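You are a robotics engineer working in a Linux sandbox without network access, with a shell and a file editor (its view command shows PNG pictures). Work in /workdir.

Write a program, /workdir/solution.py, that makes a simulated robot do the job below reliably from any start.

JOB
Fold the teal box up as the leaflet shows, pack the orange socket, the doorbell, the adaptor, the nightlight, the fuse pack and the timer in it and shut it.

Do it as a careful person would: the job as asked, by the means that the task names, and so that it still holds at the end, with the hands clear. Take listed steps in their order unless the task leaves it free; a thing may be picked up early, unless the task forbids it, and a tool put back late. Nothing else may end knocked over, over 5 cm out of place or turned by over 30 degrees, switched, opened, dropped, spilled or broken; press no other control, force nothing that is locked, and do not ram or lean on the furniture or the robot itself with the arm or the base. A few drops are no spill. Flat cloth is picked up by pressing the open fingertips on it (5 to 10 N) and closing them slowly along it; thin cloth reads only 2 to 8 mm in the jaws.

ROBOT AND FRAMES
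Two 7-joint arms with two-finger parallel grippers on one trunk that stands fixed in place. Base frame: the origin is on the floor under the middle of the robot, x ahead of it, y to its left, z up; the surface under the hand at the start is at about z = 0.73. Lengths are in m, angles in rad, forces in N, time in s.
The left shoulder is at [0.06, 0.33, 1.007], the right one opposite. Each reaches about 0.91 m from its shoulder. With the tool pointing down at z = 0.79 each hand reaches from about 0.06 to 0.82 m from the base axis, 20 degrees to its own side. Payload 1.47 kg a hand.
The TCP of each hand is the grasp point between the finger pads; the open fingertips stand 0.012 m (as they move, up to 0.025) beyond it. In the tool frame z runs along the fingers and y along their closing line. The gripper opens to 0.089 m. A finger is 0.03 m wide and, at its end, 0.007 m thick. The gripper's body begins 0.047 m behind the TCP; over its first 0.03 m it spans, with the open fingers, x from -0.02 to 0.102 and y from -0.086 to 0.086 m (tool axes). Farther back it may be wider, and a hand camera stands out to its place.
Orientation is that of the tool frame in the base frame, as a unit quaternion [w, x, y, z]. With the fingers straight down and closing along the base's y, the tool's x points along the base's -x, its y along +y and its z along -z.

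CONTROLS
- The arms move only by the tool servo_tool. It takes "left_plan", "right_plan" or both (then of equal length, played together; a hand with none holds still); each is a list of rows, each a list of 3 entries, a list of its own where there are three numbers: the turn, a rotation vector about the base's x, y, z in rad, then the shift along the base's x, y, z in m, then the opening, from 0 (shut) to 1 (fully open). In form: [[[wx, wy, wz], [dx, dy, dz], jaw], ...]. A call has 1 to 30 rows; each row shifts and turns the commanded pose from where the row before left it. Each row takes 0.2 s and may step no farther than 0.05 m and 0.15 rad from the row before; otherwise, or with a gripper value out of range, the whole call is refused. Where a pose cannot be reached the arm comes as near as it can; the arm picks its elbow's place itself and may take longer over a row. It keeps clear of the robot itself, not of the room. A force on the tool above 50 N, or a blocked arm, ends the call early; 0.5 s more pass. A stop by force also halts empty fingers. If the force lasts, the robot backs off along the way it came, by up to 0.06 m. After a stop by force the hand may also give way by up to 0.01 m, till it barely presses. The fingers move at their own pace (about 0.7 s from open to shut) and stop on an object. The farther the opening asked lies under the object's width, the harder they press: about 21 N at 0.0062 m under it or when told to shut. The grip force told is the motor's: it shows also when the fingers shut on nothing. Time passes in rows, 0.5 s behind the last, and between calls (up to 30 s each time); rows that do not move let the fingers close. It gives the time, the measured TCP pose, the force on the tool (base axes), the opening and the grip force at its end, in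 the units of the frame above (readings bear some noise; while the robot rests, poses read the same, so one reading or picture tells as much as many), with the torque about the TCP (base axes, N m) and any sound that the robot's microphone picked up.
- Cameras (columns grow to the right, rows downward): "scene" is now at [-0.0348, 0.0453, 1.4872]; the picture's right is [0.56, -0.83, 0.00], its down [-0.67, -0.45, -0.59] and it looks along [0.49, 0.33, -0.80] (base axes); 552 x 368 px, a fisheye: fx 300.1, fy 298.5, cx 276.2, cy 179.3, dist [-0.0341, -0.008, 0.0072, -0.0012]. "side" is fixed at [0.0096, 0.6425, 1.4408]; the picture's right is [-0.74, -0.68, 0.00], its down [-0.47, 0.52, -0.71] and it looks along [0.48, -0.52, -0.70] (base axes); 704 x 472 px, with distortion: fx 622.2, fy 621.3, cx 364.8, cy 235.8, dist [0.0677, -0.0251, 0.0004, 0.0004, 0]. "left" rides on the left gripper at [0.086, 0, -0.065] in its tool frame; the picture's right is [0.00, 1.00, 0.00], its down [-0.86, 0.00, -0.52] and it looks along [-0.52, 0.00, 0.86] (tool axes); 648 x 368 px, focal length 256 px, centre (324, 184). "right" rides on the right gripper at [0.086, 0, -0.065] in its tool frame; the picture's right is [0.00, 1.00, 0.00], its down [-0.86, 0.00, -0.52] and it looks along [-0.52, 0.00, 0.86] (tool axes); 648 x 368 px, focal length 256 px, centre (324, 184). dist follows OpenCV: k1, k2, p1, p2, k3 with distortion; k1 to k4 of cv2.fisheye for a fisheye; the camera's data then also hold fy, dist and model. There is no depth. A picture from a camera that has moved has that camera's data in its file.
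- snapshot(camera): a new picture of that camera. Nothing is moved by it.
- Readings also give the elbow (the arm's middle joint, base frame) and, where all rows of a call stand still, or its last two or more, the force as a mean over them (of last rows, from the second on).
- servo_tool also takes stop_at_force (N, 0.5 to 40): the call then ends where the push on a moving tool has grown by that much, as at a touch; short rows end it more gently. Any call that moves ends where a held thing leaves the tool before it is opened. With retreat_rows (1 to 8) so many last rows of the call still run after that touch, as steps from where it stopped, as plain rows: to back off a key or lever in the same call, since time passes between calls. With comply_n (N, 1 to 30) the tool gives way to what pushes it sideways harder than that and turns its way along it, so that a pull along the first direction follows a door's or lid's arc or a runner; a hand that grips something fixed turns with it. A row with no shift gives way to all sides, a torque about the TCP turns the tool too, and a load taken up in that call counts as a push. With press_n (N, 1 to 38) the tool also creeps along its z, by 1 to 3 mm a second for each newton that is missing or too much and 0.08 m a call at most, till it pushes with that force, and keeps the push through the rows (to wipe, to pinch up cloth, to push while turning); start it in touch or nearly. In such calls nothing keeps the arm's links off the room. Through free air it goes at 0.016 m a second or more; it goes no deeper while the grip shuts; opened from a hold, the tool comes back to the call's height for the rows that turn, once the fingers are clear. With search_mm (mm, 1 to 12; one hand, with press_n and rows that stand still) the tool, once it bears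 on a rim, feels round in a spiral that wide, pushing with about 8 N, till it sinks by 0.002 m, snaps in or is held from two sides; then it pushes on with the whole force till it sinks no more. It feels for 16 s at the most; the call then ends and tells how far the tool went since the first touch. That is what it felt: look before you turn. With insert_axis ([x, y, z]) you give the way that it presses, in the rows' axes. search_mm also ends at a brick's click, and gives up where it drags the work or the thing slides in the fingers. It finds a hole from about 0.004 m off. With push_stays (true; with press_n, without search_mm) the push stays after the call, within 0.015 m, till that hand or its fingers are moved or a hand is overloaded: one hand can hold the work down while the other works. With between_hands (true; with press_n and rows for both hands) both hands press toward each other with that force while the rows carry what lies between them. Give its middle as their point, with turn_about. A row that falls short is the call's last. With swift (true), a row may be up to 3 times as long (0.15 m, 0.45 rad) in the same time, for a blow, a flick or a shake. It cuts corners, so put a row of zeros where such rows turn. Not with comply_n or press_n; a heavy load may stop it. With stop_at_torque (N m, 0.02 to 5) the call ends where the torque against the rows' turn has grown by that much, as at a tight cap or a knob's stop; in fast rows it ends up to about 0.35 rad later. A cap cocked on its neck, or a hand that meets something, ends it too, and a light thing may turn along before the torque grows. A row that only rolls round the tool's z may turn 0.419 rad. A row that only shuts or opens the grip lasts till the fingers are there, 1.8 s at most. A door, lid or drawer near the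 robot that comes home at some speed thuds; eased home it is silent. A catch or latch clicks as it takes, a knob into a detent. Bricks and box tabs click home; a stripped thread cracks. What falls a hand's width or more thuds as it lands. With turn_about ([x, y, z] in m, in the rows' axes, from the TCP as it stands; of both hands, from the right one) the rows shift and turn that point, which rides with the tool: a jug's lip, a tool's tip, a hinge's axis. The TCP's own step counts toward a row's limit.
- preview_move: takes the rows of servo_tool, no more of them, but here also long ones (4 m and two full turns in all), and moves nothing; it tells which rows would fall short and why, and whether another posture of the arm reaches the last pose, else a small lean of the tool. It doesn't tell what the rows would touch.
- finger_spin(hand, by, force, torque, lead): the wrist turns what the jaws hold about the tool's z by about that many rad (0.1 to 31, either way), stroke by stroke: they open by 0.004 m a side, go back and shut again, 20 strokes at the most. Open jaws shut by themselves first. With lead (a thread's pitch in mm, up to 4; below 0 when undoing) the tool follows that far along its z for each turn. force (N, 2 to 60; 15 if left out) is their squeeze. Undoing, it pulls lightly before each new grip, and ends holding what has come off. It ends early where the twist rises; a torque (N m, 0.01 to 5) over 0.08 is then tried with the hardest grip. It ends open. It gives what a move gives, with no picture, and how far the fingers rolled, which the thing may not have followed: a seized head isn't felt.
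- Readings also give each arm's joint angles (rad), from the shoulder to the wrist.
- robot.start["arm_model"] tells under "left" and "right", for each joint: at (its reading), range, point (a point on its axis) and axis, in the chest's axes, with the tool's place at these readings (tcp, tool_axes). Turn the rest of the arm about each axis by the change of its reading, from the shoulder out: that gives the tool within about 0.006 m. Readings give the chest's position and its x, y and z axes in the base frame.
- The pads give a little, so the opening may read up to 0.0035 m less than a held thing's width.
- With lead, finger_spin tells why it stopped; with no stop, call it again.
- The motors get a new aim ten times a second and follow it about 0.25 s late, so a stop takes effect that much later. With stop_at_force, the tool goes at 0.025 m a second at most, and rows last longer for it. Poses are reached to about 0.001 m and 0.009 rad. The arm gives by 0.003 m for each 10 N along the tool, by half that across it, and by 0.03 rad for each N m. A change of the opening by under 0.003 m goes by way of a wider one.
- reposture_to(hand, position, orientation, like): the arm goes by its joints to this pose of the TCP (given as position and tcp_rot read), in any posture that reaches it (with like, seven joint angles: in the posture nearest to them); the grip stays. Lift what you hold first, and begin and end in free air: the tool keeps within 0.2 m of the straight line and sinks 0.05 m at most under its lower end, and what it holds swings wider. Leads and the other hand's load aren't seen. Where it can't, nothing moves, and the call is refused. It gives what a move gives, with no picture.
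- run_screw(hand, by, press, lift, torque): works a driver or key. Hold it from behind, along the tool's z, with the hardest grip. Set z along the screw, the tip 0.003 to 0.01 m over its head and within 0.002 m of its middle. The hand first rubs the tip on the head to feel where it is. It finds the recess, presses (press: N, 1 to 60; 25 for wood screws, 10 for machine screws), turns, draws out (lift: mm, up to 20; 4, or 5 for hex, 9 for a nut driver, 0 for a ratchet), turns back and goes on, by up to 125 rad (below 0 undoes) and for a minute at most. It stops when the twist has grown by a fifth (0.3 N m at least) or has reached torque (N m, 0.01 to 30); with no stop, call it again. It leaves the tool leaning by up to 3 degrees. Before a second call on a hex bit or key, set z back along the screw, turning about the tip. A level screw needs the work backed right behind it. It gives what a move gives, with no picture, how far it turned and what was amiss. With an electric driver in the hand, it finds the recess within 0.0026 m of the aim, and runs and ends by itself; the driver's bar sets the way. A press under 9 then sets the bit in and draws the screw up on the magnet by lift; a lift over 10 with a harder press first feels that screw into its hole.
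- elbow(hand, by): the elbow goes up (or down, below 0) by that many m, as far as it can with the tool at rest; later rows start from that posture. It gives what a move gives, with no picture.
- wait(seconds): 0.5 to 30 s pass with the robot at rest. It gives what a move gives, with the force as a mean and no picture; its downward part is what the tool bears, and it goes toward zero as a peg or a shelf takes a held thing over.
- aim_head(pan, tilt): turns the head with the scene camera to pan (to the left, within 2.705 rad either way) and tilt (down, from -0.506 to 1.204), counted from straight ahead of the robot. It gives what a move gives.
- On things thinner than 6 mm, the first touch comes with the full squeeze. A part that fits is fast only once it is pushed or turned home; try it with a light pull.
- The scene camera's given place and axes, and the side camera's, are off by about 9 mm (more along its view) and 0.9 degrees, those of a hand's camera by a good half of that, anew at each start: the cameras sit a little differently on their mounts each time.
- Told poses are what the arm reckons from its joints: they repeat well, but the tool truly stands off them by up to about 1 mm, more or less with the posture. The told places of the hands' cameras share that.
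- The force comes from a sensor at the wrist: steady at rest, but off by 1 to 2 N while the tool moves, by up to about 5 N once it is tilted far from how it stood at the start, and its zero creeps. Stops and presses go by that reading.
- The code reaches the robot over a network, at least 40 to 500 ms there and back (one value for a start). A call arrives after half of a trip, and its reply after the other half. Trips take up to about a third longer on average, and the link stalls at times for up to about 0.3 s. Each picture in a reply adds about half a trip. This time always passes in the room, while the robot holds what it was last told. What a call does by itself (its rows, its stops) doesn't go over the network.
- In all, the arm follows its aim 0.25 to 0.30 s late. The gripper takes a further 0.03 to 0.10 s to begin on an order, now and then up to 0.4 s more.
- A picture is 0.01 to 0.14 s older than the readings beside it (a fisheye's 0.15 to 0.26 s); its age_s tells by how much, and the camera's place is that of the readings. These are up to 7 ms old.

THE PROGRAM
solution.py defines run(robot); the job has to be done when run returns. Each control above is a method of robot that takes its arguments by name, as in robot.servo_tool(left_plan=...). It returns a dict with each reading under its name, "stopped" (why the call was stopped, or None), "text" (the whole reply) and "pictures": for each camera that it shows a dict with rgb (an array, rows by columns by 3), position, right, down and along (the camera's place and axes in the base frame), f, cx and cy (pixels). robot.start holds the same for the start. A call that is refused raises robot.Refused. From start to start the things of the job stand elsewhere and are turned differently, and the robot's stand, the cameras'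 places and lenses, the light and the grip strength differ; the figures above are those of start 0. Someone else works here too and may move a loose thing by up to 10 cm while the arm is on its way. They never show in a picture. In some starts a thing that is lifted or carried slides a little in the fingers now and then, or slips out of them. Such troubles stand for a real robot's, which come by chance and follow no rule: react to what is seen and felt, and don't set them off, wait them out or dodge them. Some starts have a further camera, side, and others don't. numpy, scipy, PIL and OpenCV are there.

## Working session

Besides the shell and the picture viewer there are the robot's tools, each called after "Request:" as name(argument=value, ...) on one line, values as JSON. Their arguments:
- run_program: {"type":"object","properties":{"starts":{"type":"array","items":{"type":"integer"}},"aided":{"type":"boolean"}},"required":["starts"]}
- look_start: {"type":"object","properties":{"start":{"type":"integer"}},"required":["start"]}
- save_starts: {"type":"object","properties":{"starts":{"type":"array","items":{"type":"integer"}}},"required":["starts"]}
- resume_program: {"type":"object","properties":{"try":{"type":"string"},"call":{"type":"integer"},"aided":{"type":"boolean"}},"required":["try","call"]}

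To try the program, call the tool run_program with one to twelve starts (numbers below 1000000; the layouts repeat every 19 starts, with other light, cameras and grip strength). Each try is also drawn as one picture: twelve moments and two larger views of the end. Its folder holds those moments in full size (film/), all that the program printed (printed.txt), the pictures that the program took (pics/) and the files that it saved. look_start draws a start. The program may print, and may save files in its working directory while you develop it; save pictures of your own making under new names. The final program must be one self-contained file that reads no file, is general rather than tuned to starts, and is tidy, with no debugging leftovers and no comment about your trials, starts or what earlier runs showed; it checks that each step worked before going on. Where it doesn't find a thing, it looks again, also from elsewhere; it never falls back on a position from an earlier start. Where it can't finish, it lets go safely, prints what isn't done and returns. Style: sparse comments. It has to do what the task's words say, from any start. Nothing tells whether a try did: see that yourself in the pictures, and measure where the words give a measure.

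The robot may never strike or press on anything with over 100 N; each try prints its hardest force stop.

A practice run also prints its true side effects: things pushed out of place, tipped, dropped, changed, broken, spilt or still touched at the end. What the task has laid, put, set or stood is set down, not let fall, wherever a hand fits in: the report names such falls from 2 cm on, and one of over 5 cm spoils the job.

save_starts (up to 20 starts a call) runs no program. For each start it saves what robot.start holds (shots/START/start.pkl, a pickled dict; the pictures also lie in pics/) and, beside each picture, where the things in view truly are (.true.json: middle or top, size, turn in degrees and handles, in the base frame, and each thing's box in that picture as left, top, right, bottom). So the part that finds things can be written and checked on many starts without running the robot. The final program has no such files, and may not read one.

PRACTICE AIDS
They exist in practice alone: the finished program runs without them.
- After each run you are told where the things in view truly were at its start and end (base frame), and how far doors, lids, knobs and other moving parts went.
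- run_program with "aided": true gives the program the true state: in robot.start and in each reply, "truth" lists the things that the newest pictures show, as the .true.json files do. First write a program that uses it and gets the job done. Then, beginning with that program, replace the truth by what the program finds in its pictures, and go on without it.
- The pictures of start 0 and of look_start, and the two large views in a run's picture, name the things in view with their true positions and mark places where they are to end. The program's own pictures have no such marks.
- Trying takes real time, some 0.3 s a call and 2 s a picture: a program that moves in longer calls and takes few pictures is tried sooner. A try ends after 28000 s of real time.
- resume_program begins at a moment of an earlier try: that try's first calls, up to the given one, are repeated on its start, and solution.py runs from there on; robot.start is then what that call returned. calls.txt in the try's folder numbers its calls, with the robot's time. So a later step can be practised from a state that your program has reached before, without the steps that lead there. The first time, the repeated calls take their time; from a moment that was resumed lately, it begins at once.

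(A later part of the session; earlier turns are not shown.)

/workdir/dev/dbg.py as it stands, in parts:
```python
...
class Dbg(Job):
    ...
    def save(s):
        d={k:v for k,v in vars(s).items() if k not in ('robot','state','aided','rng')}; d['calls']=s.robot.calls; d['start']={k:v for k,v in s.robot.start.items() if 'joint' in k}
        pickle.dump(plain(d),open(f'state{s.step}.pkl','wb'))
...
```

```bash
cd /workdir && python3 - <<'EOF'
from PIL import Image, ImageDraw
L=[(152,427),(152,496),(155,397),(165,101),(165,135),(165,545)]
W=Image.new('RGB',(3*540,2*307))
for k,(s,n) in enumerate(L):
    im=Image.open(f'runs/072_start{s}/pics/{n:03d}_left.png').convert('RGB').resize((540,307))
    ImageDraw.Draw(im).text((5,5),f'{s}:{n}',fill='yellow'); W.paste(im,((k%3)*540,(k//3)*307))
W.save('tmp/slips072.png')
EOF
cmp solution.py runs/072_start165/solution.py && echo same; grep -n '#' solution.py | cut -c1-160; sed -n '1845,1886p' solution.py
```

```text
same
730:# The front leaf and the open left end of the leaflet, counted from its left foot.
1033:# Where the middle of each body goes (u, v, yaw), how the jaws take it, and from how far it is pushed there.
             right=[job.shifted('right', box.axes @ by) for by in ((0, -12, 12), (0, -30, 100), (-130, -30, 120))])


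STEPS = (('look over the table', Job.survey, Job.surveyed),
         ('clear a space', clear_space, space_cleared),
         ('slide the blank there', slide_blank, blank_placed),
         ('lift the side walls', lift_sides, partial(sides_stand, usual=18, least=11)),
         ('fold the side walls up', fold_sides, partial(sides_stand, usual=81, least=68)),
         *((f'fold the {end} ear on the {side} side in', partial(fold_ear, su=su, sv=sv), partial(ear_in, su=su, sv=sv))
           for end, sv in (('front', 1), ('back', -1)) for side, su in (('far', 1), ('near', -1))),
         ('fold and lock the front wall', fold_front, front_locked),
         ('fold the back wall up', fold_back, back_up),
         ('fold the wings of the lid', fold_wings, wings_in),
         ('fold the flap', fold_flap, flap_in),
         ('turn the box', turn_box, box_turned),
         ('pack the things', pack_all, all_packed),
         ('lower the lid', lower_lid, partial(lid_beyond, least=135)),
         ('tuck the flap in', tuck_flap, partial(lid_beyond, least=177.5)))


def carry_out(job, name, act, check):
    for attempt in range(4):
        try:
            act(job)
        except Failed as trouble:
            print(f'Trouble while trying to {name}: {trouble}')
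            job.let_go()
        if check(job):
            return
    raise Failed(f'four attempts to {name} have failed')


def run(robot):
    job = Job(robot)
    for done, step in enumerate(STEPS):
        try:
            carry_out(job, *step)
        except Exception as trouble:
            job.let_go()
            print(f'Stopped: {trouble}. Not done: ' + ', '.join(name for name, *_ in STEPS[done:]))
            return
    print('The box is folded, packed and shut.')
```

View /workdir/tmp/slips072.png

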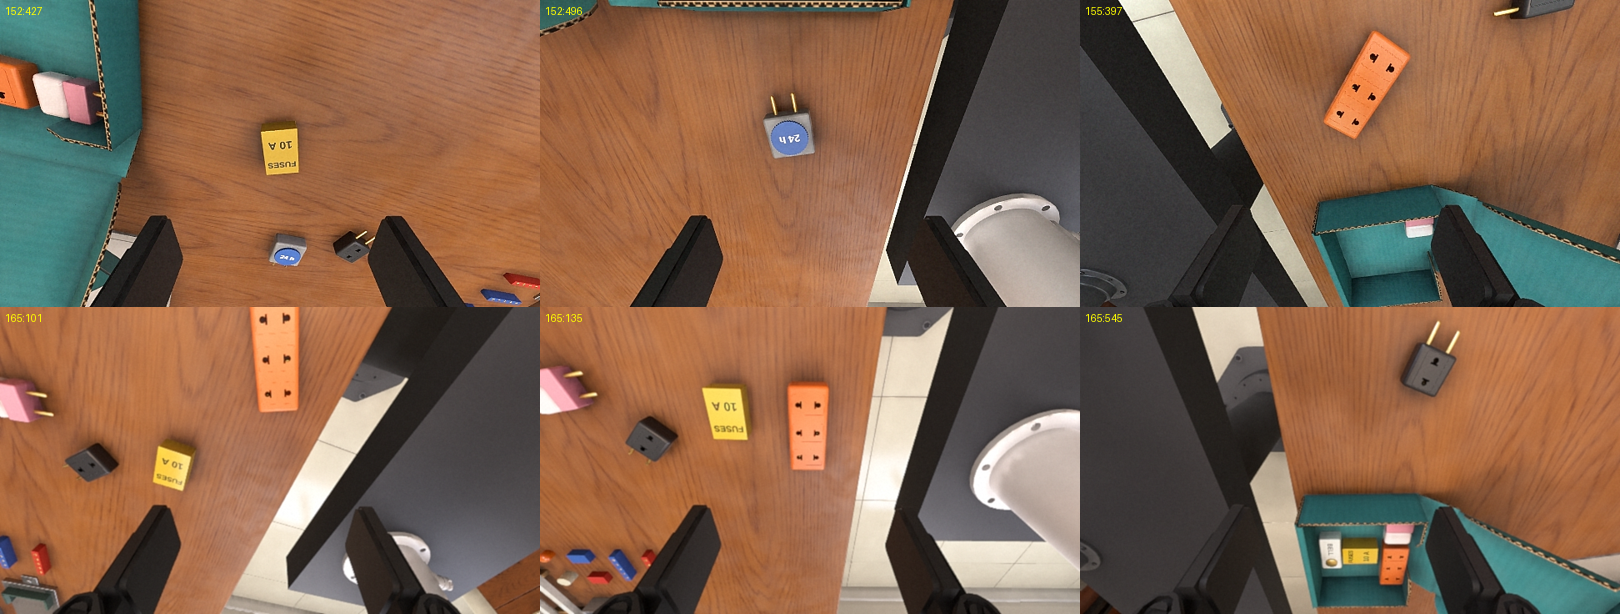

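Request:
run_program(starts=[166,167,168,169,170,178,179,40477,310564,777012])

```text
start 166: the program ran to its end; ended at 1088 s after 480 calls; force stops 0; side effects: none; picture: runs/073_start166/film.png
truly, at the start (base frame, m): teal box middle [0.446, -0.164, 0.731], turned 167.0 degrees; orange socket middle [0.497, 0.214, 0.74], turned -79.0 degrees; teal box inside top [0.445, -0.166, 0.733], turned 167.0 degrees; doorbell middle [0.391, 0.175, 0.74], turned -14.0 degrees; adaptor middle [0.555, 0.126, 0.74], turned -80.0 degrees; nightlight middle [0.326, 0.082, 0.74], turned 151.0 degrees; fuse pack middle [0.462, 0.103, 0.74], turned 34.0 degrees; timer middle [0.647, 0.193, 0.74], turned -143.0 degrees; teal box front wall middle [0.468, -0.068, 0.731], turned to -0.0 degrees (shut 90.0, open 0.0); teal box right side middle [0.333, -0.137, 0.731], turned to 0.0 degrees (shut 90.0, open 0.0); teal box back wall middle [0.423, -0.26, 0.731], turned to -0.0 degrees (shut 90.0, open 0.0); teal box wall top middle [0.474, -0.041, 0.731], turned to -0.0 degrees (shut 90.0, open 0.0); teal box left side middle [0.559, -0.19, 0.731], turned to 0.0 degrees (shut 90.0, open 0.0); teal box right front ear middle [0.355, -0.04, 0.731], turned to -0.0 degrees (shut 90.0, open 0.0); teal box inner wall middle [0.481, -0.014, 0.731], turned to -0.0 degrees (shut 90.0, open 0.0); teal box right back ear middle [0.31, -0.233, 0.731], turned to 0.0 degrees (shut 90.0, open 0.0)
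truly, at the end (base frame, m): teal box middle [0.375, 0.0, 0.731], turned -90.0 degrees; orange socket middle [0.426, -0.036, 0.743], turned 90.0 degrees; teal box inside top [0.377, 0.0, 0.733], turned -90.0 degrees; doorbell middle [0.336, -0.005, 0.743], turned -90.0 degrees; adaptor middle [0.372, -0.054, 0.743], turned 180.0 degrees; nightlight middle [0.426, 0.047, 0.743], turned -179.0 degrees; fuse pack middle [0.38, -0.005, 0.743], turned -90.0 degrees; timer middle [0.368, 0.048, 0.743], turned 0.0 degrees; teal box left lid wing middle [0.379, 0.088, 0.762], turned to 87.8 degrees (shut 90.0, open 0.0); teal box right lid wing middle [0.38, -0.087, 0.762], turned to 87.7 degrees (shut 90.0, open 0.0); teal box left side middle [0.375, 0.092, 0.756], turned to 89.4 degrees (shut 90.0, open 0.0); teal box right side middle [0.376, -0.092, 0.756], turned to 89.2 degrees (shut 90.0, open 0.0); teal box left back ear middle [0.446, 0.065, 0.756], turned to 89.4 degrees (shut 90.0, open 0.0); teal box right back ear middle [0.446, -0.064, 0.756], turned to 89.5 degrees (shut 90.0, open 0.0); teal box left front ear middle [0.304, 0.062, 0.756], turned to 89.6 degrees (shut 90.0, open 0.0); teal box right front ear middle [0.305, -0.063, 0.756], turned to 89.6 degrees (shut 90.0, open 0.0)
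truly, parts that move: teal box front wall turns from 90 (shut) to 0 (open) degrees: -0 at the start, -0 to 90.9 on the way, 89.4 at the end; teal box right side turns from 90 (shut) to 0 (open) degrees: 0 at the start, 0 to 136.7 on the way, 89.2 at the end; teal box back wall turns from 90 (shut) to 0 (open) degrees: -0 at the start, -0.3 to 90.5 on the way, 87.4 at the end; teal box wall top turns from 90 (shut) to 0 (open) degrees: -0 at the start, -0 to 98 on the way, 84 at the end; teal box left side turns from 90 (shut) to 0 (open) degrees: 0 at the start, 0 to 136 on the way, 89.4 at the end; teal box right front ear turns from 90 (shut) to 0 (open) degrees: -0 at the start, -3.1 to 145.2 on the way, 89.6 at the end; teal box inner wall turns from 90 (shut) to 0 (open) degrees: -0 at the start, -0 to 110.1 on the way, 95.2 at the end; teal box right back ear turns from 90 (shut) to 0 (open) degrees: 0 at the start, -3.2 to 158.8 on the way, 89.5 at the end
The box is folded, packed and shut.

start 167: the program ran to its end; ended at 1044 s after 482 calls; force stops 0; side effects: none; picture: runs/073_start167/film.png
truly, at the start (base frame, m): teal box middle [0.343, -0.042, 0.731], turned 171.0 degrees; orange socket middle [0.301, 0.166, 0.743], turned 61.0 degrees; teal box inside top [0.343, -0.043, 0.733], turned 171.0 degrees; doorbell middle [0.36, 0.364, 0.74], turned -77.0 degrees; adaptor middle [0.226, 0.138, 0.74], turned -162.0 degrees; nightlight middle [0.5, 0.165, 0.74], turned -63.0 degrees; fuse pack middle [0.417, 0.244, 0.74], turned -154.0 degrees; timer middle [0.624, 0.22, 0.74], turned 176.0 degrees; teal box left front ear middle [0.474, 0.038, 0.732], turned to -0.0 degrees (shut 90.0, open 0.0); teal box left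 side middle [0.457, -0.061, 0.732], turned to -0.0 degrees (shut 90.0, open 0.0); teal box front wall middle [0.359, 0.056, 0.732], turned to 0.0 degrees (shut 90.0, open 0.0); teal box wall top middle [0.364, 0.083, 0.732], turned to -0.0 degrees (shut 90.0, open 0.0); teal box inner wall middle [0.368, 0.11, 0.731], turned to -0.0 degrees (shut 90.0, open 0.0); box leaflet middle [0.706, -0.059, 0.863], turned -81.0 degrees; teal box left back ear middle [0.441, -0.158, 0.731], turned to 0.0 degrees (shut 90.0, open 0.0); teal box back wall middle [0.327, -0.139, 0.731], turned to -0.0 degrees (shut 90.0, open 0.0)
truly, at the end (base frame, m): teal box middle [0.338, 0.0, 0.731], turned -91.0 degrees; orange socket middle [0.388, -0.036, 0.743], turned 89.0 degrees; teal box inside top [0.34, 0.0, 0.733], turned -91.0 degrees; doorbell middle [0.295, -0.002, 0.743], turned -91.0 degrees; adaptor middle [0.331, -0.053, 0.743], turned 178.0 degrees; nightlight middle [0.39, 0.048, 0.743], turned 179.0 degrees; fuse pack middle [0.341, -0.003, 0.743], turned 88.0 degrees; timer middle [0.328, 0.052, 0.743], turned -1.0 degrees; teal box right lid wing middle [0.341, -0.088, 0.762], turned to 87.7 degrees (shut 90.0, open 0.0); teal box left lid wing middle [0.344, 0.088, 0.762], turned to 87.8 degrees (shut 90.0, open 0.0); teal box right side middle [0.337, -0.092, 0.756], turned to 89.2 degrees (shut 90.0, open 0.0); teal box left side middle [0.34, 0.092, 0.756], turned to 89.4 degrees (shut 90.0, open 0.0); teal box right back ear middle [0.408, -0.066, 0.756], turned to 89.5 degrees (shut 90.0, open 0.0); teal box left back ear middle [0.411, 0.063, 0.756], turned to 89.5 degrees (shut 90.0, open 0.0); teal box left front ear middle [0.269, 0.064, 0.756], turned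 to 89.6 degrees (shut 90.0, open 0.0); teal box right front ear middle [0.266, -0.061, 0.756], turned to 89.6 degrees (shut 90.0, open 0.0)
truly, parts that move: teal box left front ear turns from 90 (shut) to 0 (open) degrees: -0 at the start, -0.8 to 146.8 on the way, 89.6 at the end; teal box left side turns from 90 (shut) to 0 (open) degrees: -0 at the start, -0 to 134.9 on the way, 89.4 at the end; teal box front wall turns from 90 (shut) to 0 (open) degrees: 0 at the start, 0 to 90.6 on the way, 89.4 at the end; teal box wall top turns from 90 (shut) to 0 (open) degrees: -0 at the start, -0 to 97.5 on the way, 84.4 at the end; teal box inner wall turns from 90 (shut) to 0 (open) degrees: -0 at the start, -0 to 109.3 on the way, 94.7 at the end; teal box left back ear turns from 90 (shut) to 0 (open) degrees: 0 at the start, -0.8 to 160.3 on the way, 89.5 at the end; teal box back wall turns from 90 (shut) to 0 (open) degrees: -0 at the start, -0.4 to 89.6 on the way, 87.4 at the end; teal box left lid wing turns from 90 (shut) to 0 (open) degrees: 0 at the start, 0 to 107.5 on the way, 87.8 at the end
The box is folded, packed and shut.

start 168: the program ran to its end; ended at 1195 s after 516 calls; force stops 0; side effects: none; picture: runs/073_start168/film.png
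truly, at the start (base frame, m): teal box middle [0.402, 0.022, 0.731], turned -154.0 degrees; orange socket middle [0.325, 0.209, 0.74], turned -152.0 degrees; teal box inside top [0.403, 0.02, 0.733], turned -154.0 degrees; doorbell middle [0.557, 0.164, 0.74], turned -104.0 degrees; adaptor middle [0.645, 0.248, 0.74], turned 165.0 degrees; nightlight middle [0.278, 0.352, 0.74], turned 3.0 degrees; fuse pack middle [0.504, 0.29, 0.74], turned 30.0 degrees; timer middle [0.438, 0.189, 0.743], turned -67.0 degrees; teal box back wall middle [0.445, -0.067, 0.731], turned to -0.0 degrees (shut 90.0, open 0.0); teal box left back ear middle [0.549, -0.016, 0.731], turned to 0.0 degrees (shut 90.0, open 0.0); teal box lid middle [0.486, -0.151, 0.731], turned to 0.0 degrees (shut 90.0, open 0.0); teal box left lid wing middle [0.583, -0.107, 0.731], turned to 0.0 degrees (shut 90.0, open 0.0); teal box right back ear middle [0.341, -0.118, 0.731], turned to 0.0 degrees (shut 90.0, open 0.0); teal box left side middle [0.506, 0.073, 0.731], turned to -0.0 degrees (shut 90.0, open 0.0); teal box right lid wing middle [0.393, -0.2, 0.731], turned to 0.0 degrees (shut 90.0, open 0.0); teal box right side middle [0.298, -0.029, 0.731], turned to 0.0 degrees (shut 90.0, open 0.0)
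truly, at the end (base frame, m): teal box middle [0.356, 0.0, 0.731], turned -90.0 degrees; orange socket middle [0.406, -0.036, 0.743], turned -90.0 degrees; teal box inside top [0.357, 0.0, 0.733], turned -90.0 degrees; doorbell middle [0.313, -0.005, 0.743], turned -90.0 degrees; adaptor middle [0.349, -0.056, 0.743], turned 180.0 degrees; nightlight middle [0.407, 0.048, 0.743], turned -180.0 degrees; fuse pack middle [0.356, -0.004, 0.743], turned -91.0 degrees; timer middle [0.345, 0.049, 0.743], turned 0.0 degrees; teal box left lid wing middle [0.36, 0.087, 0.762], turned to 87.8 degrees (shut 90.0, open 0.0); teal box right lid wing middle [0.36, -0.088, 0.762], turned to 87.7 degrees (shut 90.0, open 0.0); teal box left side middle [0.356, 0.091, 0.756], turned to 89.4 degrees (shut 90.0, open 0.0); teal box right side middle [0.355, -0.092, 0.756], turned to 89.3 degrees (shut 90.0, open 0.0); teal box left back ear middle [0.427, 0.064, 0.756], turned to 89.4 degrees (shut 90.0, open 0.0); teal box left front ear middle [0.285, 0.062, 0.756], turned to 89.6 degrees (shut 90.0, open 0.0); teal box right back ear middle [0.426, -0.065, 0.756], turned to 89.5 degrees (shut 90.0, open 0.0); teal box right front ear middle [0.285, -0.063, 0.756], turned to 89.6 degrees (shut 90.0, open 0.0)
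truly, parts that move: teal box back wall turns from 90 (shut) to 0 (open) degrees: -0 at the start, -0.5 to 90.5 on the way, 87.4 at the end; teal box left back ear turns from 90 (shut) to 0 (open) degrees: 0 at the start, -2.9 to 160.9 on the way, 89.4 at the end; teal box lid turns from 90 (shut) to 0 (open) degrees: 0 at the start, -0.3 to 92.7 on the way, 92.7 at the end; teal box left lid wing turns from 90 (shut) to 0 (open) degrees: 0 at the start, 0 to 107.7 on the way, 87.8 at the end; teal box right back ear turns from 90 (shut) to 0 (open) degrees: 0 at the start, -3.6 to 160.2 on the way, 89.5 at the end; teal box left side turns from 90 (shut) to 0 (open) degrees: -0 at the start, -0 to 136.6 on the way, 89.4 at the end; teal box right lid wing turns from 90 (shut) to 0 (open) degrees: 0 at the start, -0.3 to 107.8 on the way, 87.7 at the end; teal box right side turns from 90 (shut) to 0 (open) degrees: 0 at the start, 0 to 137 on the way, 89.3 at the end
The box is folded, packed and shut.

start 169: the program ran to its end; ended at 1208 s after 509 calls; force stops 0; side effects: none; picture: runs/073_start169/film.png
truly, at the start (base frame, m): teal box middle [0.386, -0.214, 0.731], turned 171.0 degrees; orange socket middle [0.26, -0.008, 0.74], turned 7.0 degrees; teal box inside top [0.386, -0.216, 0.733], turned 171.0 degrees; doorbell middle [0.46, 0.031, 0.74], turned 75.0 degrees; adaptor middle [0.487, 0.135, 0.74], turned 49.0 degrees; nightlight middle [0.575, -0.054, 0.74], turned -81.0 degrees; fuse pack middle [0.525, 0.246, 0.74], turned -121.0 degrees; timer middle [0.327, 0.145, 0.74], turned 136.0 degrees; teal box front wall middle [0.402, -0.117, 0.731], turned to -0.0 degrees (shut 90.0, open 0.0); teal box wall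 top middle [0.406, -0.089, 0.731], turned to -0.0 degrees (shut 90.0, open 0.0); teal box left front ear middle [0.517, -0.134, 0.731], turned to -0.0 degrees (shut 90.0, open 0.0); teal box left side middle [0.501, -0.233, 0.731], turned to 0.0 degrees (shut 90.0, open 0.0); teal box inner wall middle [0.41, -0.062, 0.731], turned to -0.0 degrees (shut 90.0, open 0.0); teal box back wall middle [0.371, -0.312, 0.731], turned to -0.0 degrees (shut 90.0, open 0.0); teal box right front ear middle [0.287, -0.098, 0.731], turned to -0.0 degrees (shut 90.0, open 0.0); teal box right side middle [0.272, -0.196, 0.731], turned to 0.0 degrees (shut 90.0, open 0.0)
truly, at the end (base frame, m): teal box middle [0.375, 0.0, 0.731], turned -90.0 degrees; orange socket middle [0.424, -0.035, 0.743], turned 90.0 degrees; teal box inside top [0.376, 0.0, 0.733], turned -90.0 degrees; doorbell middle [0.333, -0.006, 0.743], turned -90.0 degrees; adaptor middle [0.367, -0.056, 0.743], turned 180.0 degrees; nightlight middle [0.425, 0.049, 0.743], turned 180.0 degrees; fuse pack middle [0.376, -0.004, 0.743], turned 90.0 degrees; timer middle [0.364, 0.049, 0.743], turned 0.0 degrees; teal box left lid wing middle [0.379, 0.088, 0.762], turned to 87.7 degrees (shut 90.0, open 0.0); teal box right lid wing middle [0.378, -0.088, 0.762], turned to 87.7 degrees (shut 90.0, open 0.0); teal box left side middle [0.375, 0.092, 0.756], turned to 89.2 degrees (shut 90.0, open 0.0); teal box right side middle [0.374, -0.092, 0.756], turned to 89.2 degrees (shut 90.0, open 0.0); teal box left back ear middle [0.446, 0.064, 0.756], turned to 89.4 degrees (shut 90.0, open 0.0); teal box right back ear middle [0.445, -0.064, 0.756], turned to 89.4 degrees (shut 90.0, open 0.0); teal box left front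 ear middle [0.304, 0.063, 0.756], turned to 89.6 degrees (shut 90.0, open 0.0); teal box right front ear middle [0.304, -0.062, 0.756], turned to 89.6 degrees (shut 90.0, open 0.0)
truly, parts that move: teal box front wall turns from 90 (shut) to 0 (open) degrees: -0 at the start, -0 to 91 on the way, 89.4 at the end; teal box wall top turns from 90 (shut) to 0 (open) degrees: -0 at the start, -0.1 to 97.7 on the way, 86.4 at the end; teal box left front ear turns from 90 (shut) to 0 (open) degrees: -0 at the start, -1.2 to 147.5 on the way, 89.6 at the end; teal box left side turns from 90 (shut) to 0 (open) degrees: 0 at the start, 0 to 135.3 on the way, 89.2 at the end; teal box inner wall turns from 90 (shut) to 0 (open) degrees: -0 at the start, -0 to 109 on the way, 92.8 at the end; teal box back wall turns from 90 (shut) to 0 (open) degrees: -0 at the start, -0.5 to 90.5 on the way, 87.4 at the end; teal box right front ear turns from 90 (shut) to 0 (open) degrees: -0 at the start, -4.2 to 147.6 on the way, 89.6 at the end; teal box right side turns from 90 (shut) to 0 (open) degrees: 0 at the start, 0 to 137.5 on the way, 89.2 at the end
The box is folded, packed and shut.

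start 170: the program ran to its end; ended at 1061 s after 476 calls; force stops 0; side effects: none; picture: runs/073_start170/film.png
truly, at the start (base frame, m): teal box middle [0.434, -0.07, 0.731], turned 176.0 degrees; orange socket middle [0.421, 0.162, 0.74], turned 11.0 degrees; teal box inside top [0.434, -0.072, 0.733], turned 176.0 degrees; doorbell middle [0.477, 0.298, 0.74], turned -66.0 degrees; adaptor middle [0.375, 0.316, 0.74], turned 89.0 degrees; nightlight middle [0.652, 0.225, 0.74], turned -63.0 degrees; fuse pack middle [0.553, 0.176, 0.74], turned -64.0 degrees; timer middle [0.663, 0.132, 0.74], turned 130.0 degrees; teal box back wall middle [0.427, -0.169, 0.731], turned to -0.0 degrees (shut 90.0, open 0.0); teal box left side middle [0.55, -0.078, 0.731], turned to 0.0 degrees (shut 90.0, open 0.0); teal box left back ear middle [0.542, -0.176, 0.731], turned to 0.0 degrees (shut 90.0, open 0.0); teal box front wall middle [0.441, 0.028, 0.731], turned to -0.0 degrees (shut 90.0, open 0.0); teal box right side middle [0.318, -0.062, 0.731], turned to 0.0 degrees (shut 90.0, open 0.0); teal box right back ear middle [0.311, -0.16, 0.731], turned to 0.0 degrees (shut 90.0, open 0.0); teal box lid middle [0.42, -0.262, 0.731], turned to 0.0 degrees (shut 90.0, open 0.0); teal box wall top middle [0.442, 0.056, 0.731], turned to -0.0 degrees (shut 90.0, open 0.0)
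truly, at the end (base frame, m): teal box middle [0.374, 0.001, 0.731], turned -90.0 degrees; orange socket middle [0.424, -0.035, 0.743], turned 90.0 degrees; teal box inside top [0.376, 0.001, 0.733], turned -90.0 degrees; doorbell middle [0.329, -0.004, 0.743], turned -90.0 degrees; adaptor middle [0.367, -0.052, 0.743], turned -180.0 degrees; nightlight middle [0.425, 0.05, 0.743], turned -180.0 degrees; fuse pack middle [0.374, -0.003, 0.743], turned 90.0 degrees; timer middle [0.362, 0.052, 0.743], turned -1.0 degrees; teal box left lid wing middle [0.378, 0.089, 0.762], turned to 87.7 degrees (shut 90.0, open 0.0); teal box right lid wing middle [0.378, -0.087, 0.762], turned to 87.7 degrees (shut 90.0, open 0.0); teal box left side middle [0.374, 0.093, 0.756], turned to 89.2 degrees (shut 90.0, open 0.0); teal box right side middle [0.374, -0.091, 0.756], turned to 89.2 degrees (shut 90.0, open 0.0); teal box left back ear middle [0.445, 0.066, 0.756], turned to 89.4 degrees (shut 90.0, open 0.0); teal box left front ear middle [0.303, 0.064, 0.756], turned to 89.6 degrees (shut 90.0, open 0.0); teal box right back ear middle [0.445, -0.063, 0.756], turned to 89.5 degrees (shut 90.0, open 0.0); teal box right front ear middle [0.303, -0.062, 0.756], turned to 89.6 degrees (shut 90.0, open 0.0)
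truly, parts that move: teal box back wall turns from 90 (shut) to 0 (open) degrees: -0 at the start, -0.3 to 90.5 on the way, 87.4 at the end; teal box left side turns from 90 (shut) to 0 (open) degrees: 0 at the start, 0 to 134.8 on the way, 89.2 at the end; teal box left back ear turns from 90 (shut) to 0 (open) degrees: 0 at the start, -0.7 to 161.1 on the way, 89.4 at the end; teal box front wall turns from 90 (shut) to 0 (open) degrees: -0 at the start, -0 to 90.6 on the way, 89.4 at the end; teal box right side turns from 90 (shut) to 0 (open) degrees: 0 at the start, 0 to 138.3 on the way, 89.2 at the end; teal box right back ear turns from 90 (shut) to 0 (open) degrees: 0 at the start, -5.5 to 159.9 on the way, 89.5 at the end; teal box lid turns from 90 (shut) to 0 (open) degrees: 0 at the start, -0.3 to 92.5 on the way, 92.5 at the end; teal box wall top turns from 90 (shut) to 0 (open) degrees: -0 at the start, -0 to 97.3 on the way, 84.5 at the end
The box is folded, packed and shut.

start 178: the program ran to its end; ended at 946 s after 413 calls; force stops 0; side effects: none; picture: runs/073_start178/film.png
truly, at the start (base frame, m): teal box middle [0.486, -0.064, 0.731], turned -167.0 degrees; orange socket middle [0.312, 0.352, 0.74], turned -70.0 degrees; teal box inside top [0.486, -0.066, 0.733], turned -167.0 degrees; doorbell middle [0.642, 0.293, 0.74], turned -94.0 degrees; adaptor middle [0.452, 0.156, 0.74], turned 91.0 degrees; nightlight middle [0.577, 0.422, 0.74], turned -6.0 degrees; fuse pack middle [0.498, 0.322, 0.74], turned -10.0 degrees; timer middle [0.527, 0.201, 0.74], turned -22.0 degrees; teal box front wall middle [0.463, 0.032, 0.731], turned to -0.0 degrees (shut 90.0, open 0.0); teal box left side middle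 [0.599, -0.038, 0.731], turned to 0.0 degrees (shut 90.0, open 0.0); teal box wall top middle [0.457, 0.059, 0.731], turned to -0.0 degrees (shut 90.0, open 0.0); teal box left front ear middle [0.576, 0.06, 0.731], turned to -0.0 degrees (shut 90.0, open 0.0); teal box back wall middle [0.508, -0.16, 0.731], turned to -0.0 degrees (shut 90.0, open 0.0); teal box inner wall middle [0.45, 0.086, 0.731], turned to -0.0 degrees (shut 90.0, open 0.0); teal box right side middle [0.372, -0.091, 0.731], turned to 0.0 degrees (shut 90.0, open 0.0); teal box left back ear middle [0.621, -0.133, 0.731], turned to 0.0 degrees (shut 90.0, open 0.0)
truly, at the end (base frame, m): teal box middle [0.377, 0.0, 0.731], turned -90.0 degrees; orange socket middle [0.427, -0.037, 0.743], turned 89.0 degrees; teal box inside top [0.379, 0.0, 0.733], turned -90.0 degrees; doorbell middle [0.331, -0.004, 0.743], turned -91.0 degrees; adaptor middle [0.371, -0.056, 0.743], turned 179.0 degrees; nightlight middle [0.428, 0.048, 0.743], turned 179.0 degrees; fuse pack middle [0.378, -0.005, 0.743], turned 89.0 degrees; timer middle [0.367, 0.049, 0.743], turned 0.0 degrees; teal box left lid wing middle [0.381, 0.088, 0.762], turned to 87.8 degrees (shut 90.0, open 0.0); teal box right lid wing middle [0.381, -0.088, 0.762], turned to 87.7 degrees (shut 90.0, open 0.0); teal box left side middle [0.377, 0.092, 0.756], turned to 89.6 degrees (shut 90.0, open 0.0); teal box right side middle [0.377, -0.092, 0.756], turned to 89.2 degrees (shut 90.0, open 0.0); teal box left back ear middle [0.448, 0.064, 0.756], turned to 89.4 degrees (shut 90.0, open 0.0); teal box right back ear middle [0.447, -0.064, 0.756], turned to 89.6 degrees (shut 90.0, open 0.0); teal box left front ear middle [0.306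, 0.063, 0.756], turned to 89.6 degrees (shut 90.0, open 0.0); teal box right front ear middle [0.306, -0.062, 0.756], turned to 89.6 degrees (shut 90.0, open 0.0)
truly, parts that move: teal box front wall turns from 90 (shut) to 0 (open) degrees: -0 at the start, -0 to 90.6 on the way, 89.4 at the end; teal box left side turns from 90 (shut) to 0 (open) degrees: 0 at the start, 0 to 136 on the way, 89.6 at the end; teal box wall top turns from 90 (shut) to 0 (open) degrees: -0 at the start, -0 to 97.6 on the way, 84.7 at the end; teal box left front ear turns from 90 (shut) to 0 (open) degrees: -0 at the start, -2 to 145.5 on the way, 89.6 at the end; teal box back wall turns from 90 (shut) to 0 (open) degrees: -0 at the start, -0.5 to 89.7 on the way, 87.4 at the end; teal box inner wall turns from 90 (shut) to 0 (open) degrees: -0 at the start, -0 to 109 on the way, 94.5 at the end; teal box right side turns from 90 (shut) to 0 (open) degrees: 0 at the start, 0 to 137 on the way, 89.2 at the end; teal box left back ear turns from 90 (shut) to 0 (open) degrees: 0 at the start, -2.1 to 159.3 on the way, 89.4 at the end
The box is folded, packed and shut.

start 179: the program ran to its end; ended at 1088 s after 484 calls; force stops 1, the hardest at 50 N; side effects: none; picture: runs/073_start179/film.png
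truly, at the start (base frame, m): teal box middle [0.486, -0.101, 0.731], turned -175.0 degrees; orange socket middle [0.351, 0.178, 0.74], turned -78.0 degrees; teal box inside top [0.486, -0.102, 0.733], turned -175.0 degrees; doorbell middle [0.589, 0.111, 0.74], turned -89.0 degrees; adaptor middle [0.427, 0.145, 0.74], turned 151.0 degrees; nightlight middle [0.709, 0.194, 0.74], turned -143.0 degrees; fuse pack middle [0.474, 0.288, 0.74], turned -175.0 degrees; timer middle [0.54, 0.338, 0.74], turned 21.0 degrees; teal box right side middle [0.371, -0.111, 0.731], turned to 0.0 degrees (shut 90.0, open 0.0); teal box back wall middle [0.495, -0.199, 0.731], turned to -0.0 degrees (shut 90.0, open 0.0); teal box front wall middle [0.478, -0.002, 0.731], turned to -0.0 degrees (shut 90.0, open 0.0); teal box right back ear middle [0.379, -0.209, 0.731], turned to 0.0 degrees (shut 90.0, open 0.0); teal box right front ear middle [0.362, -0.011, 0.731], turned to -0.0 degrees (shut 90.0, open 0.0); teal box wall top middle [0.475, 0.026, 0.731], turned to -0.0 degrees (shut 90.0, open 0.0); teal box left side middle [0.602, -0.091, 0.731], turned to 0.0 degrees (shut 90.0, open 0.0); teal box inner wall middle [0.473, 0.053, 0.731], turned to -0.0 degrees (shut 90.0, open 0.0)
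truly, at the end (base frame, m): teal box middle [0.377, -0.002, 0.731], turned -91.0 degrees; orange socket middle [0.427, -0.039, 0.743], turned 89.0 degrees; teal box inside top [0.378, -0.002, 0.733], turned -91.0 degrees; doorbell middle [0.332, -0.006, 0.743], turned -91.0 degrees; adaptor middle [0.37, -0.055, 0.743], turned 179.0 degrees; nightlight middle [0.428, 0.044, 0.743], turned 179.0 degrees; fuse pack middle [0.377, -0.007, 0.743], turned -91.0 degrees; timer middle [0.367, 0.049, 0.743], turned -1.0 degrees; teal box right lid wing middle [0.379, -0.09, 0.762], turned to 87.7 degrees (shut 90.0, open 0.0); teal box left lid wing middle [0.382, 0.086, 0.762], turned to 87.8 degrees (shut 90.0, open 0.0); teal box right side middle [0.375, -0.094, 0.756], turned to 89.2 degrees (shut 90.0, open 0.0); teal box left side middle [0.378, 0.09, 0.756], turned to 89.5 degrees (shut 90.0, open 0.0); teal box right back ear middle [0.446, -0.068, 0.756], turned to 89.5 degrees (shut 90.0, open 0.0); teal box left back ear middle [0.449, 0.061, 0.756], turned to 89.4 degrees (shut 90.0, open 0.0); teal box right front ear middle [0.305, -0.063, 0.756], turned to 89.6 degrees (shut 90.0, open 0.0); teal box left front ear middle [0.307, 0.062, 0.756], turned to 89.6 degrees (shut 90.0, open 0.0)
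truly, parts that move: teal box right side turns from 90 (shut) to 0 (open) degrees: 0 at the start, 0 to 136.6 on the way, 89.2 at the end; teal box back wall turns from 90 (shut) to 0 (open) degrees: -0 at the start, -0.8 to 90.5 on the way, 87.4 at the end; teal box front wall turns from 90 (shut) to 0 (open) degrees: -0 at the start, -0 to 91.1 on the way, 89.4 at the end; teal box right back ear turns from 90 (shut) to 0 (open) degrees: 0 at the start, -2.9 to 160.3 on the way, 89.5 at the end; teal box right front ear turns from 90 (shut) to 0 (open) degrees: -0 at the start, -2.8 to 146.1 on the way, 89.6 at the end; teal box wall top turns from 90 (shut) to 0 (open) degrees: -0 at the start, -0.1 to 97.9 on the way, 85.2 at the end; teal box left side turns from 90 (shut) to 0 (open) degrees: 0 at the start, 0 to 135.3 on the way, 89.5 at the end; teal box inner wall turns from 90 (shut) to 0 (open) degrees: -0 at the start, -0 to 109 on the way, 94 at the end
Trouble while trying to lift the side walls: a move was stopped: stopped in row 2 (right hand): the force on the tool passed its limit at 50 N (the readings are from after the stop); the commanded pose is now the measured one
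The box is folded, packed and shut.

start 40477: the program ran to its end; ended at 1058 s after 447 calls; force stops 0; side effects: none; picture: runs/073_start40477/film.png
truly, at the start (base frame, m): teal box middle [0.486, -0.064, 0.731], turned -167.0 degrees; orange socket middle [0.312, 0.352, 0.74], turned -70.0 degrees; teal box inside top [0.486, -0.066, 0.733], turned -167.0 degrees; doorbell middle [0.642, 0.293, 0.74], turned -94.0 degrees; adaptor middle [0.452, 0.156, 0.74], turned 91.0 degrees; nightlight middle [0.577, 0.422, 0.74], turned -6.0 degrees; fuse pack middle [0.498, 0.322, 0.74], turned -10.0 degrees; timer middle [0.527, 0.201, 0.74], turned -22.0 degrees; teal box right side middle [0.372, -0.091, 0.731], turned to 0.0 degrees (shut 90.0, open 0.0); teal box back wall middle [0.508, -0.16, 0.731], turned to -0.0 degrees (shut 90.0, open 0.0); teal box front wall middle [0.463, 0.032, 0.731], turned to -0.0 degrees (shut 90.0, open 0.0); teal box right back ear middle [0.395, -0.186, 0.731], turned to 0.0 degrees (shut 90.0, open 0.0); teal box wall top middle [0.457, 0.059, 0.731], turned to -0.0 degrees (shut 90.0, open 0.0); teal box right front ear middle [0.35, 0.007, 0.731], turned to -0.0 degrees (shut 90.0, open 0.0); teal box left side middle [0.599, -0.038, 0.731], turned to 0.0 degrees (shut 90.0, open 0.0); teal box inner wall middle [0.45, 0.086, 0.731], turned to -0.0 degrees (shut 90.0, open 0.0)
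truly, at the end (base frame, m): teal box middle [0.375, 0.0, 0.731], turned -90.0 degrees; orange socket middle [0.425, -0.036, 0.743], turned -90.0 degrees; teal box inside top [0.377, 0.0, 0.733], turned -90.0 degrees; doorbell middle [0.332, -0.006, 0.743], turned -89.0 degrees; adaptor middle [0.367, -0.055, 0.743], turned -180.0 degrees; nightlight middle [0.425, 0.047, 0.743], turned -180.0 degrees; fuse pack middle [0.375, -0.004, 0.743], turned 90.0 degrees; timer middle [0.363, 0.051, 0.743], turned 0.0 degrees; teal box left lid wing middle [0.379, 0.087, 0.762], turned to 87.8 degrees (shut 90.0, open 0.0); teal box right lid wing middle [0.38, -0.088, 0.762], turned to 87.7 degrees (shut 90.0, open 0.0); teal box left side middle [0.375, 0.091, 0.756], turned to 89.6 degrees (shut 90.0, open 0.0); teal box right side middle [0.376, -0.092, 0.756], turned to 89.2 degrees (shut 90.0, open 0.0); teal box left back ear middle [0.446, 0.064, 0.756], turned to 89.4 degrees (shut 90.0, open 0.0); teal box right back ear middle [0.447, -0.064, 0.756], turned to 89.4 degrees (shut 90.0, open 0.0); teal box left front ear middle [0.304, 0.062, 0.756], turned to 89.6 degrees (shut 90.0, open 0.0); teal box right front ear middle [0.305, -0.063, 0.756], turned to 89.6 degrees (shut 90.0, open 0.0)
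truly, parts that move: teal box right side turns from 90 (shut) to 0 (open) degrees: 0 at the start, 0 to 137 on the way, 89.2 at the end; teal box back wall turns from 90 (shut) to 0 (open) degrees: -0 at the start, -0.5 to 88.9 on the way, 87.4 at the end; teal box front wall turns from 90 (shut) to 0 (open) degrees: -0 at the start, -0 to 91 on the way, 89.4 at the end; teal box right back ear turns from 90 (shut) to 0 (open) degrees: 0 at the start, -3.6 to 158.1 on the way, 89.4 at the end; teal box wall top turns from 90 (shut) to 0 (open) degrees: -0 at the start, -0 to 97.7 on the way, 86.6 at the end; teal box right front ear turns from 90 (shut) to 0 (open) degrees: -0 at the start, -3.4 to 146.9 on the way, 89.6 at the end; teal box left side turns from 90 (shut) to 0 (open) degrees: 0 at the start, 0 to 135.1 on the way, 89.6 at the end; teal box inner wall turns from 90 (shut) to 0 (open) degrees: -0 at the start, -0 to 108.8 on the way, 92.5 at the end
The box is folded, packed and shut.

start 310564: the program ran to its end; ended at 1000 s after 437 calls; force stops 0; side effects: none; picture: runs/073_start310564/film.png
truly, at the start (base frame, m): teal box middle [0.422, -0.035, 0.731], turned -175.0 degrees; orange socket middle [0.419, 0.262, 0.74], turned -180.0 degrees; teal box inside top [0.422, -0.036, 0.733], turned -175.0 degrees; doorbell middle [0.429, 0.384, 0.74], turned -91.0 degrees; adaptor middle [0.618, 0.311, 0.74], turned -179.0 degrees; nightlight middle [0.321, 0.337, 0.74], turned 120.0 degrees; fuse pack middle [0.469, 0.207, 0.74], turned -88.0 degrees; timer middle [0.543, 0.212, 0.74], turned 88.0 degrees; teal box left side middle [0.538, -0.024, 0.731], turned to 0.0 degrees (shut 90.0, open 0.0); teal box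 front wall middle [0.413, 0.064, 0.731], turned to -0.0 degrees (shut 90.0, open 0.0); teal box back wall middle [0.431, -0.133, 0.731], turned to -0.0 degrees (shut 90.0, open 0.0); teal box left front ear middle [0.529, 0.075, 0.731], turned to -0.0 degrees (shut 90.0, open 0.0); teal box wall top middle [0.411, 0.091, 0.731], turned to -0.0 degrees (shut 90.0, open 0.0); teal box left back ear middle [0.547, -0.122, 0.731], turned to 0.0 degrees (shut 90.0, open 0.0); teal box inner wall middle [0.408, 0.119, 0.731], turned to -0.0 degrees (shut 90.0, open 0.0); teal box right side middle [0.306, -0.045, 0.731], turned to 0.0 degrees (shut 90.0, open 0.0)
truly, at the end (base frame, m): teal box middle [0.374, 0.0, 0.731], turned -91.0 degrees; orange socket middle [0.424, -0.036, 0.743], turned -91.0 degrees; teal box inside top [0.376, 0.0, 0.733], turned -91.0 degrees; doorbell middle [0.33, -0.004, 0.743], turned -91.0 degrees; adaptor middle [0.369, -0.052, 0.743], turned 179.0 degrees; nightlight middle [0.426, 0.048, 0.743], turned 179.0 degrees; fuse pack middle [0.378, -0.003, 0.743], turned 89.0 degrees; timer middle [0.365, 0.052, 0.743], turned -1.0 degrees; teal box right lid wing middle [0.377, -0.088, 0.762], turned to 87.7 degrees (shut 90.0, open 0.0); teal box left lid wing middle [0.379, 0.088, 0.762], turned to 87.7 degrees (shut 90.0, open 0.0); teal box right side middle [0.373, -0.092, 0.756], turned to 89.2 degrees (shut 90.0, open 0.0); teal box left side middle [0.375, 0.092, 0.756], turned to 89.3 degrees (shut 90.0, open 0.0); teal box right back ear middle [0.444, -0.065, 0.756], turned to 89.4 degrees (shut 90.0, open 0.0); teal box left back ear middle [0.446, 0.063, 0.756], turned to 89.4 degrees (shut 90.0, open 0.0); teal box right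 front ear middle [0.302, -0.062, 0.756], turned to 89.6 degrees (shut 90.0, open 0.0); teal box left front ear middle [0.304, 0.063, 0.756], turned to 89.6 degrees (shut 90.0, open 0.0)
truly, parts that move: teal box left side turns from 90 (shut) to 0 (open) degrees: 0 at the start, 0 to 135.9 on the way, 89.3 at the end; teal box front wall turns from 90 (shut) to 0 (open) degrees: -0 at the start, -0 to 90.7 on the way, 89.4 at the end; teal box back wall turns from 90 (shut) to 0 (open) degrees: -0 at the start, -0.2 to 89.1 on the way, 87.4 at the end; teal box left front ear turns from 90 (shut) to 0 (open) degrees: -0 at the start, -1.9 to 144.7 on the way, 89.6 at the end; teal box wall top turns from 90 (shut) to 0 (open) degrees: -0 at the start, -0 to 97.5 on the way, 84.7 at the end; teal box left back ear turns from 90 (shut) to 0 (open) degrees: 0 at the start, -2 to 158.7 on the way, 89.4 at the end; teal box inner wall turns from 90 (shut) to 0 (open) degrees: -0 at the start, -0 to 109.2 on the way, 94.4 at the end; teal box right side turns from 90 (shut) to 0 (open) degrees: 0 at the start, 0 to 135.5 on the way, 89.2 at the end
The box is folded, packed and shut.

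start 777012: the program ran to its end; ended at 1105 s after 413 calls; force stops 0; side effects: none; picture: runs/073_start777012/film.png
truly, at the start (base frame, m): teal box middle [0.486, -0.064, 0.731], turned -167.0 degrees; orange socket middle [0.313, 0.351, 0.74], turned -70.0 degrees; teal box inside top [0.486, -0.066, 0.733], turned -167.0 degrees; doorbell middle [0.642, 0.293, 0.74], turned -94.0 degrees; adaptor middle [0.452, 0.156, 0.74], turned 91.0 degrees; nightlight middle [0.577, 0.421, 0.74], turned -6.0 degrees; fuse pack middle [0.498, 0.321, 0.74], turned -10.0 degrees; timer middle [0.527, 0.201, 0.74], turned -22.0 degrees; teal box front wall middle [0.463, 0.032, 0.731], turned to -0.0 degrees (shut 90.0, open 0.0); teal box wall top middle [0.457, 0.059, 0.731], turned to -0.0 degrees (shut 90.0, open 0.0); teal box inner wall middle [0.45, 0.086, 0.731], turned to -0.0 degrees (shut 90.0, open 0.0); teal box right front ear middle [0.35, 0.006, 0.731], turned to -0.0 degrees (shut 90.0, open 0.0); teal box left front ear middle [0.576, 0.059, 0.731], turned to -0.0 degrees (shut 90.0, open 0.0); teal box right side middle [0.372, -0.091, 0.731], turned to 0.0 degrees (shut 90.0, open 0.0); teal box left side middle [0.599, -0.038, 0.731], turned to 0.0 degrees (shut 90.0, open 0.0); teal box back wall middle [0.508, -0.161, 0.731], turned to -0.0 degrees (shut 90.0, open 0.0)
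truly, at the end (base frame, m): teal box middle [0.375, -0.001, 0.731], turned -90.0 degrees; orange socket middle [0.426, -0.034, 0.743], turned -90.0 degrees; teal box inside top [0.377, -0.001, 0.733], turned -90.0 degrees; doorbell middle [0.331, -0.005, 0.743], turned -90.0 degrees; adaptor middle [0.369, -0.057, 0.743], turned 180.0 degrees; nightlight middle [0.427, 0.046, 0.743], turned -180.0 degrees; fuse pack middle [0.375, -0.005, 0.743], turned 90.0 degrees; timer middle [0.364, 0.048, 0.743], turned 0.0 degrees; teal box left lid wing middle [0.379, 0.087, 0.762], turned to 87.7 degrees (shut 90.0, open 0.0); teal box right lid wing middle [0.379, -0.088, 0.762], turned to 87.7 degrees (shut 90.0, open 0.0); teal box left side middle [0.375, 0.091, 0.756], turned to 89.2 degrees (shut 90.0, open 0.0); teal box right side middle [0.375, -0.093, 0.756], turned to 89.2 degrees (shut 90.0, open 0.0); teal box left back ear middle [0.446, 0.064, 0.756], turned to 89.4 degrees (shut 90.0, open 0.0); teal box right back ear middle [0.446, -0.065, 0.756], turned to 89.7 degrees (shut 90.0, open 0.0); teal box left front ear middle [0.304, 0.062, 0.756], turned to 89.6 degrees (shut 90.0, open 0.0); teal box right front ear middle [0.304, -0.063, 0.756], turned to 89.6 degrees (shut 90.0, open 0.0)
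truly, parts that move: teal box front wall turns from 90 (shut) to 0 (open) degrees: -0 at the start, -0 to 91 on the way, 89.4 at the end; teal box wall top turns from 90 (shut) to 0 (open) degrees: -0 at the start, -0.1 to 97.7 on the way, 84.8 at the end; teal box inner wall turns from 90 (shut) to 0 (open) degrees: -0 at the start, -0 to 108.9 on the way, 94.3 at the end; teal box right front ear turns from 90 (shut) to 0 (open) degrees: -0 at the start, -3.8 to 146.1 on the way, 89.6 at the end; teal box left front ear turns from 90 (shut) to 0 (open) degrees: -0 at the start, -0.6 to 146.7 on the way, 89.6 at the end; teal box right side turns from 90 (shut) to 0 (open) degrees: 0 at the start, 0 to 137.3 on the way, 89.2 at the end; teal box left side turns from 90 (shut) to 0 (open) degrees: 0 at the start, 0 to 134.8 on the way, 89.2 at the end; teal box back wall turns from 90 (shut) to 0 (open) degrees: -0 at the start, -0.4 to 90.5 on the way, 87.5 at the end
The box is folded, packed and shut.
```

```bash
cd /workdir; ls runs/073_start179/film; ls runs/073_start179/pics | grep png | tr '\n' ' ' | cut -c1-900; echo; awk '{printf "%s:%s:%s  ", $1,$2,substr($4,1,4)} NR>175{exit}' runs/073_start179/calls.txt | cut -c1100-3000; cat dev/mk; sed -n 1,180p dev/dbg.py | grep -n -E "def |STATE|from" | head -50
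```

```text
00_0s.png
01_46s.png
02_81s.png
03_105s.png
04_153s.png
05_216s.png
06_329s.png
07_464s.png
08_674s.png
09_787s.png
10_927s.png
11_1088s.png
000_left.png 000_right.png 000_scene.png 000_side.png 003_left.png 004_right.png 008_left.png 009_right.png 012_left.png 013_right.png 017_left.png 018_right.png 025_left.png 027_left.png 043_left.png 048_left.png 050_left.png 065_left.png 068_left.png 070_left.png 085_left.png 091_left.png 095_left.png 109_left.png 120_left.png 121_right.png 144_left.png 145_right.png 167_left.png 168_right.png 178_left.png 179_right.png 189_left.png 190_right.png 199_left.png 200_right.png 211_left.png 212_right.png 224_left.png 225_right.png 258_left.png 259_right.png 280_left.png 281_right.png 314_left.png 315_right.png 331_left.png 332_right.png 347_left.png 348_right.png 353_left.png 355_left.png 363_left.png 364_right.png 373_left.png 374_right.png 378_left.png 380_left.png 385_left.png 387_left.png 389_left.png 398_left.png 399_right.png 410_left.png 411_right.png 414_left.png 416_left.png 423_le

9:132.3:serv  80:136.5:serv  81:137.8:serv  82:138.6:serv  83:140.8:serv  84:142.2:serv  85:143.3:serv  86:144.6:serv  87:146.6:serv  88:146.7:snap  89:150.6:serv  90:151.6:serv  91:153.1:serv  92:154.6:serv  93:157.1:serv  94:161.2:serv  95:164.8:serv  96:166.1:serv  97:166.2:snap  98:166.4:snap  99:169.8:serv  100:171.2:serv  101:172.7:serv  102:173.7:serv  103:174.6:serv  104:175.5:serv  105:176.8:serv  106:177.7:serv  107:178.6:serv  108:179.6:serv  109:181.0:serv  110:182.9:serv  111:184.9:serv  112:186.4:serv  113:188.2:serv  114:190.3:serv  115:191.3:serv  116:193.4:repo  117:197.3:serv  118:197.4:snap  119:197.6:snap  120:201.8:serv  121:203.3:serv  122:204.9:serv  123:206.0:serv  124:206.8:serv  125:207.7:serv  126:208.5:serv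  127:209.9:serv  128:211.0:serv  129:212.0:serv  130:212.8:serv  131:213.7:serv  132:214.8:serv  133:215.6:serv  134:216.5:serv  135:218.1:serv  136:219.6:serv  137:221.1:repo  138:224.3:serv  139:224.4:snap  140:224.6:snap  141:228.8:serv  142:234.4:serv  143:265.1:wait  144:268.3:serv  145:269.4:serv  146:271.0:repo  147:274.0:serv  148:274.2:snap  149:274.4:snap  150:278.7:serv  151:280.5:serv  152:282.4:serv  153:287.4:serv  154:290.2:serv  155:292.7:serv  156:295.4:serv  157:295.5:snap  158:295.7:snap  159:299.2:serv  160:301.1:serv  161:303.2:serv  162:308.2:serv  163:311.1:serv  164:313.5:serv  165:316.2:serv  166:316.3:snap  167:316.5:snap  168:320.2:serv  169:322.1:serv  170:324.0:serv  171:329.1:serv  172:344.7:wait  173:347.7:serv  174:350.2:serv  175:353.1:serv  176:353.2:snap  
#!/usr/bin/env python3
"""mk [from=RUN:STEP] [until=N] [trust=0|1] [peek=0|1] [tries=N]"""
import sys,glob,base64,zlib,pickle,os
os.chdir('/workdir')
o=dict(a.split('=') for a in sys.argv[1:]); state=[]
for rk in o['from'].split(',') if 'from' in o else ():
    r,k=rk.split(':'); d=glob.glob(f'runs/{r}*')[0] if not os.path.isdir('runs/'+r) else 'runs/'+r
    raw=open(f'{d}/state{k}.pkl','rb').read(); state.append(base64.b64encode(zlib.compress(raw)).decode()); print(d,'call',pickle.loads(raw)['calls'])
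src=f"TRAYDROPS={o.get('traydrops',0)}\nBOXDROPS={o.get('boxdrops',0)}\nTEST_TUMBLE={o.get('tumble',0)}\nDROPS={o.get('drops',0)}\n"+''.join(open(f'dev/{n}.py').read() for n in 'core see things table work items fold main dbg'.split())
src+=f"STATE={state!r}\nUNTIL={o.get('until',99)}\nTRUST={o.get('trust',0)}\nPEEK={o.get('peek',0)}\nTRIES={o.get('tries',2)}\n"
open('solution.py','w').write(src); compile(src,'solution.py','exec')
7:def log(*a):
13:def short(n): return ''.join(w[0] for w in NAMES[n].split())
16:    def dropping(s,kw):
25:    def __init__(s,robot,calls): s.r,s.calls,s.start,s.Refused,s.truth,s.shots=robot,calls,robot.start,robot.Refused,{},[]
26:    def __getattr__(s,k):
27:        def call(**kw):
34:def plain(x):
43:def unplain(x):
54:def true_item(t,th):
57:    def __init__(s,robot):
60:        if STATE:
61:            d=min((unplain(pickle.loads(zlib.decompress(base64.b64decode(x)))) for x in STATE),key=lambda d:sum(np.linalg.norm(d['at'][h].p-robot.start[h+'_position']) for h in HANDS)); s.robot.calls=d.pop('calls'); d.pop('start',0); vars(s).update(d); s.step=globals().get('STEP',s.step)
63:    def save(s):
66:    def move(s,**k):
68:        while f.f_code.co_name in ('both','travel','jaws','views_from','look','measured_from'): f=f.f_back
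71:    def rep(s,tag,hands=HANDS):
79:    def view(s,hand):
84:    def grasps(s,hand,least,most):
91:    def travel(s,**ways):
97:    def true_card(s):
100:    def refresh(s,cams):
105:    def peek(s,tag,*hands):
111:    def tell(s,tag,cams=('left','right','scene')):
117:    def measure(s,scans,loose=(),states=(),views=None):
136:    def spot(s,name,views,close=False):
146:    def spot_toppled(s,name,views,flat):
148:        def posed(*a): got.append(keep(*a)); return got[-1]
152:def print(*a,p=print,**k):
155:def tumble(job):
156:    def drop(job,name):
167:def run(robot):
172:            def checked(job):
```

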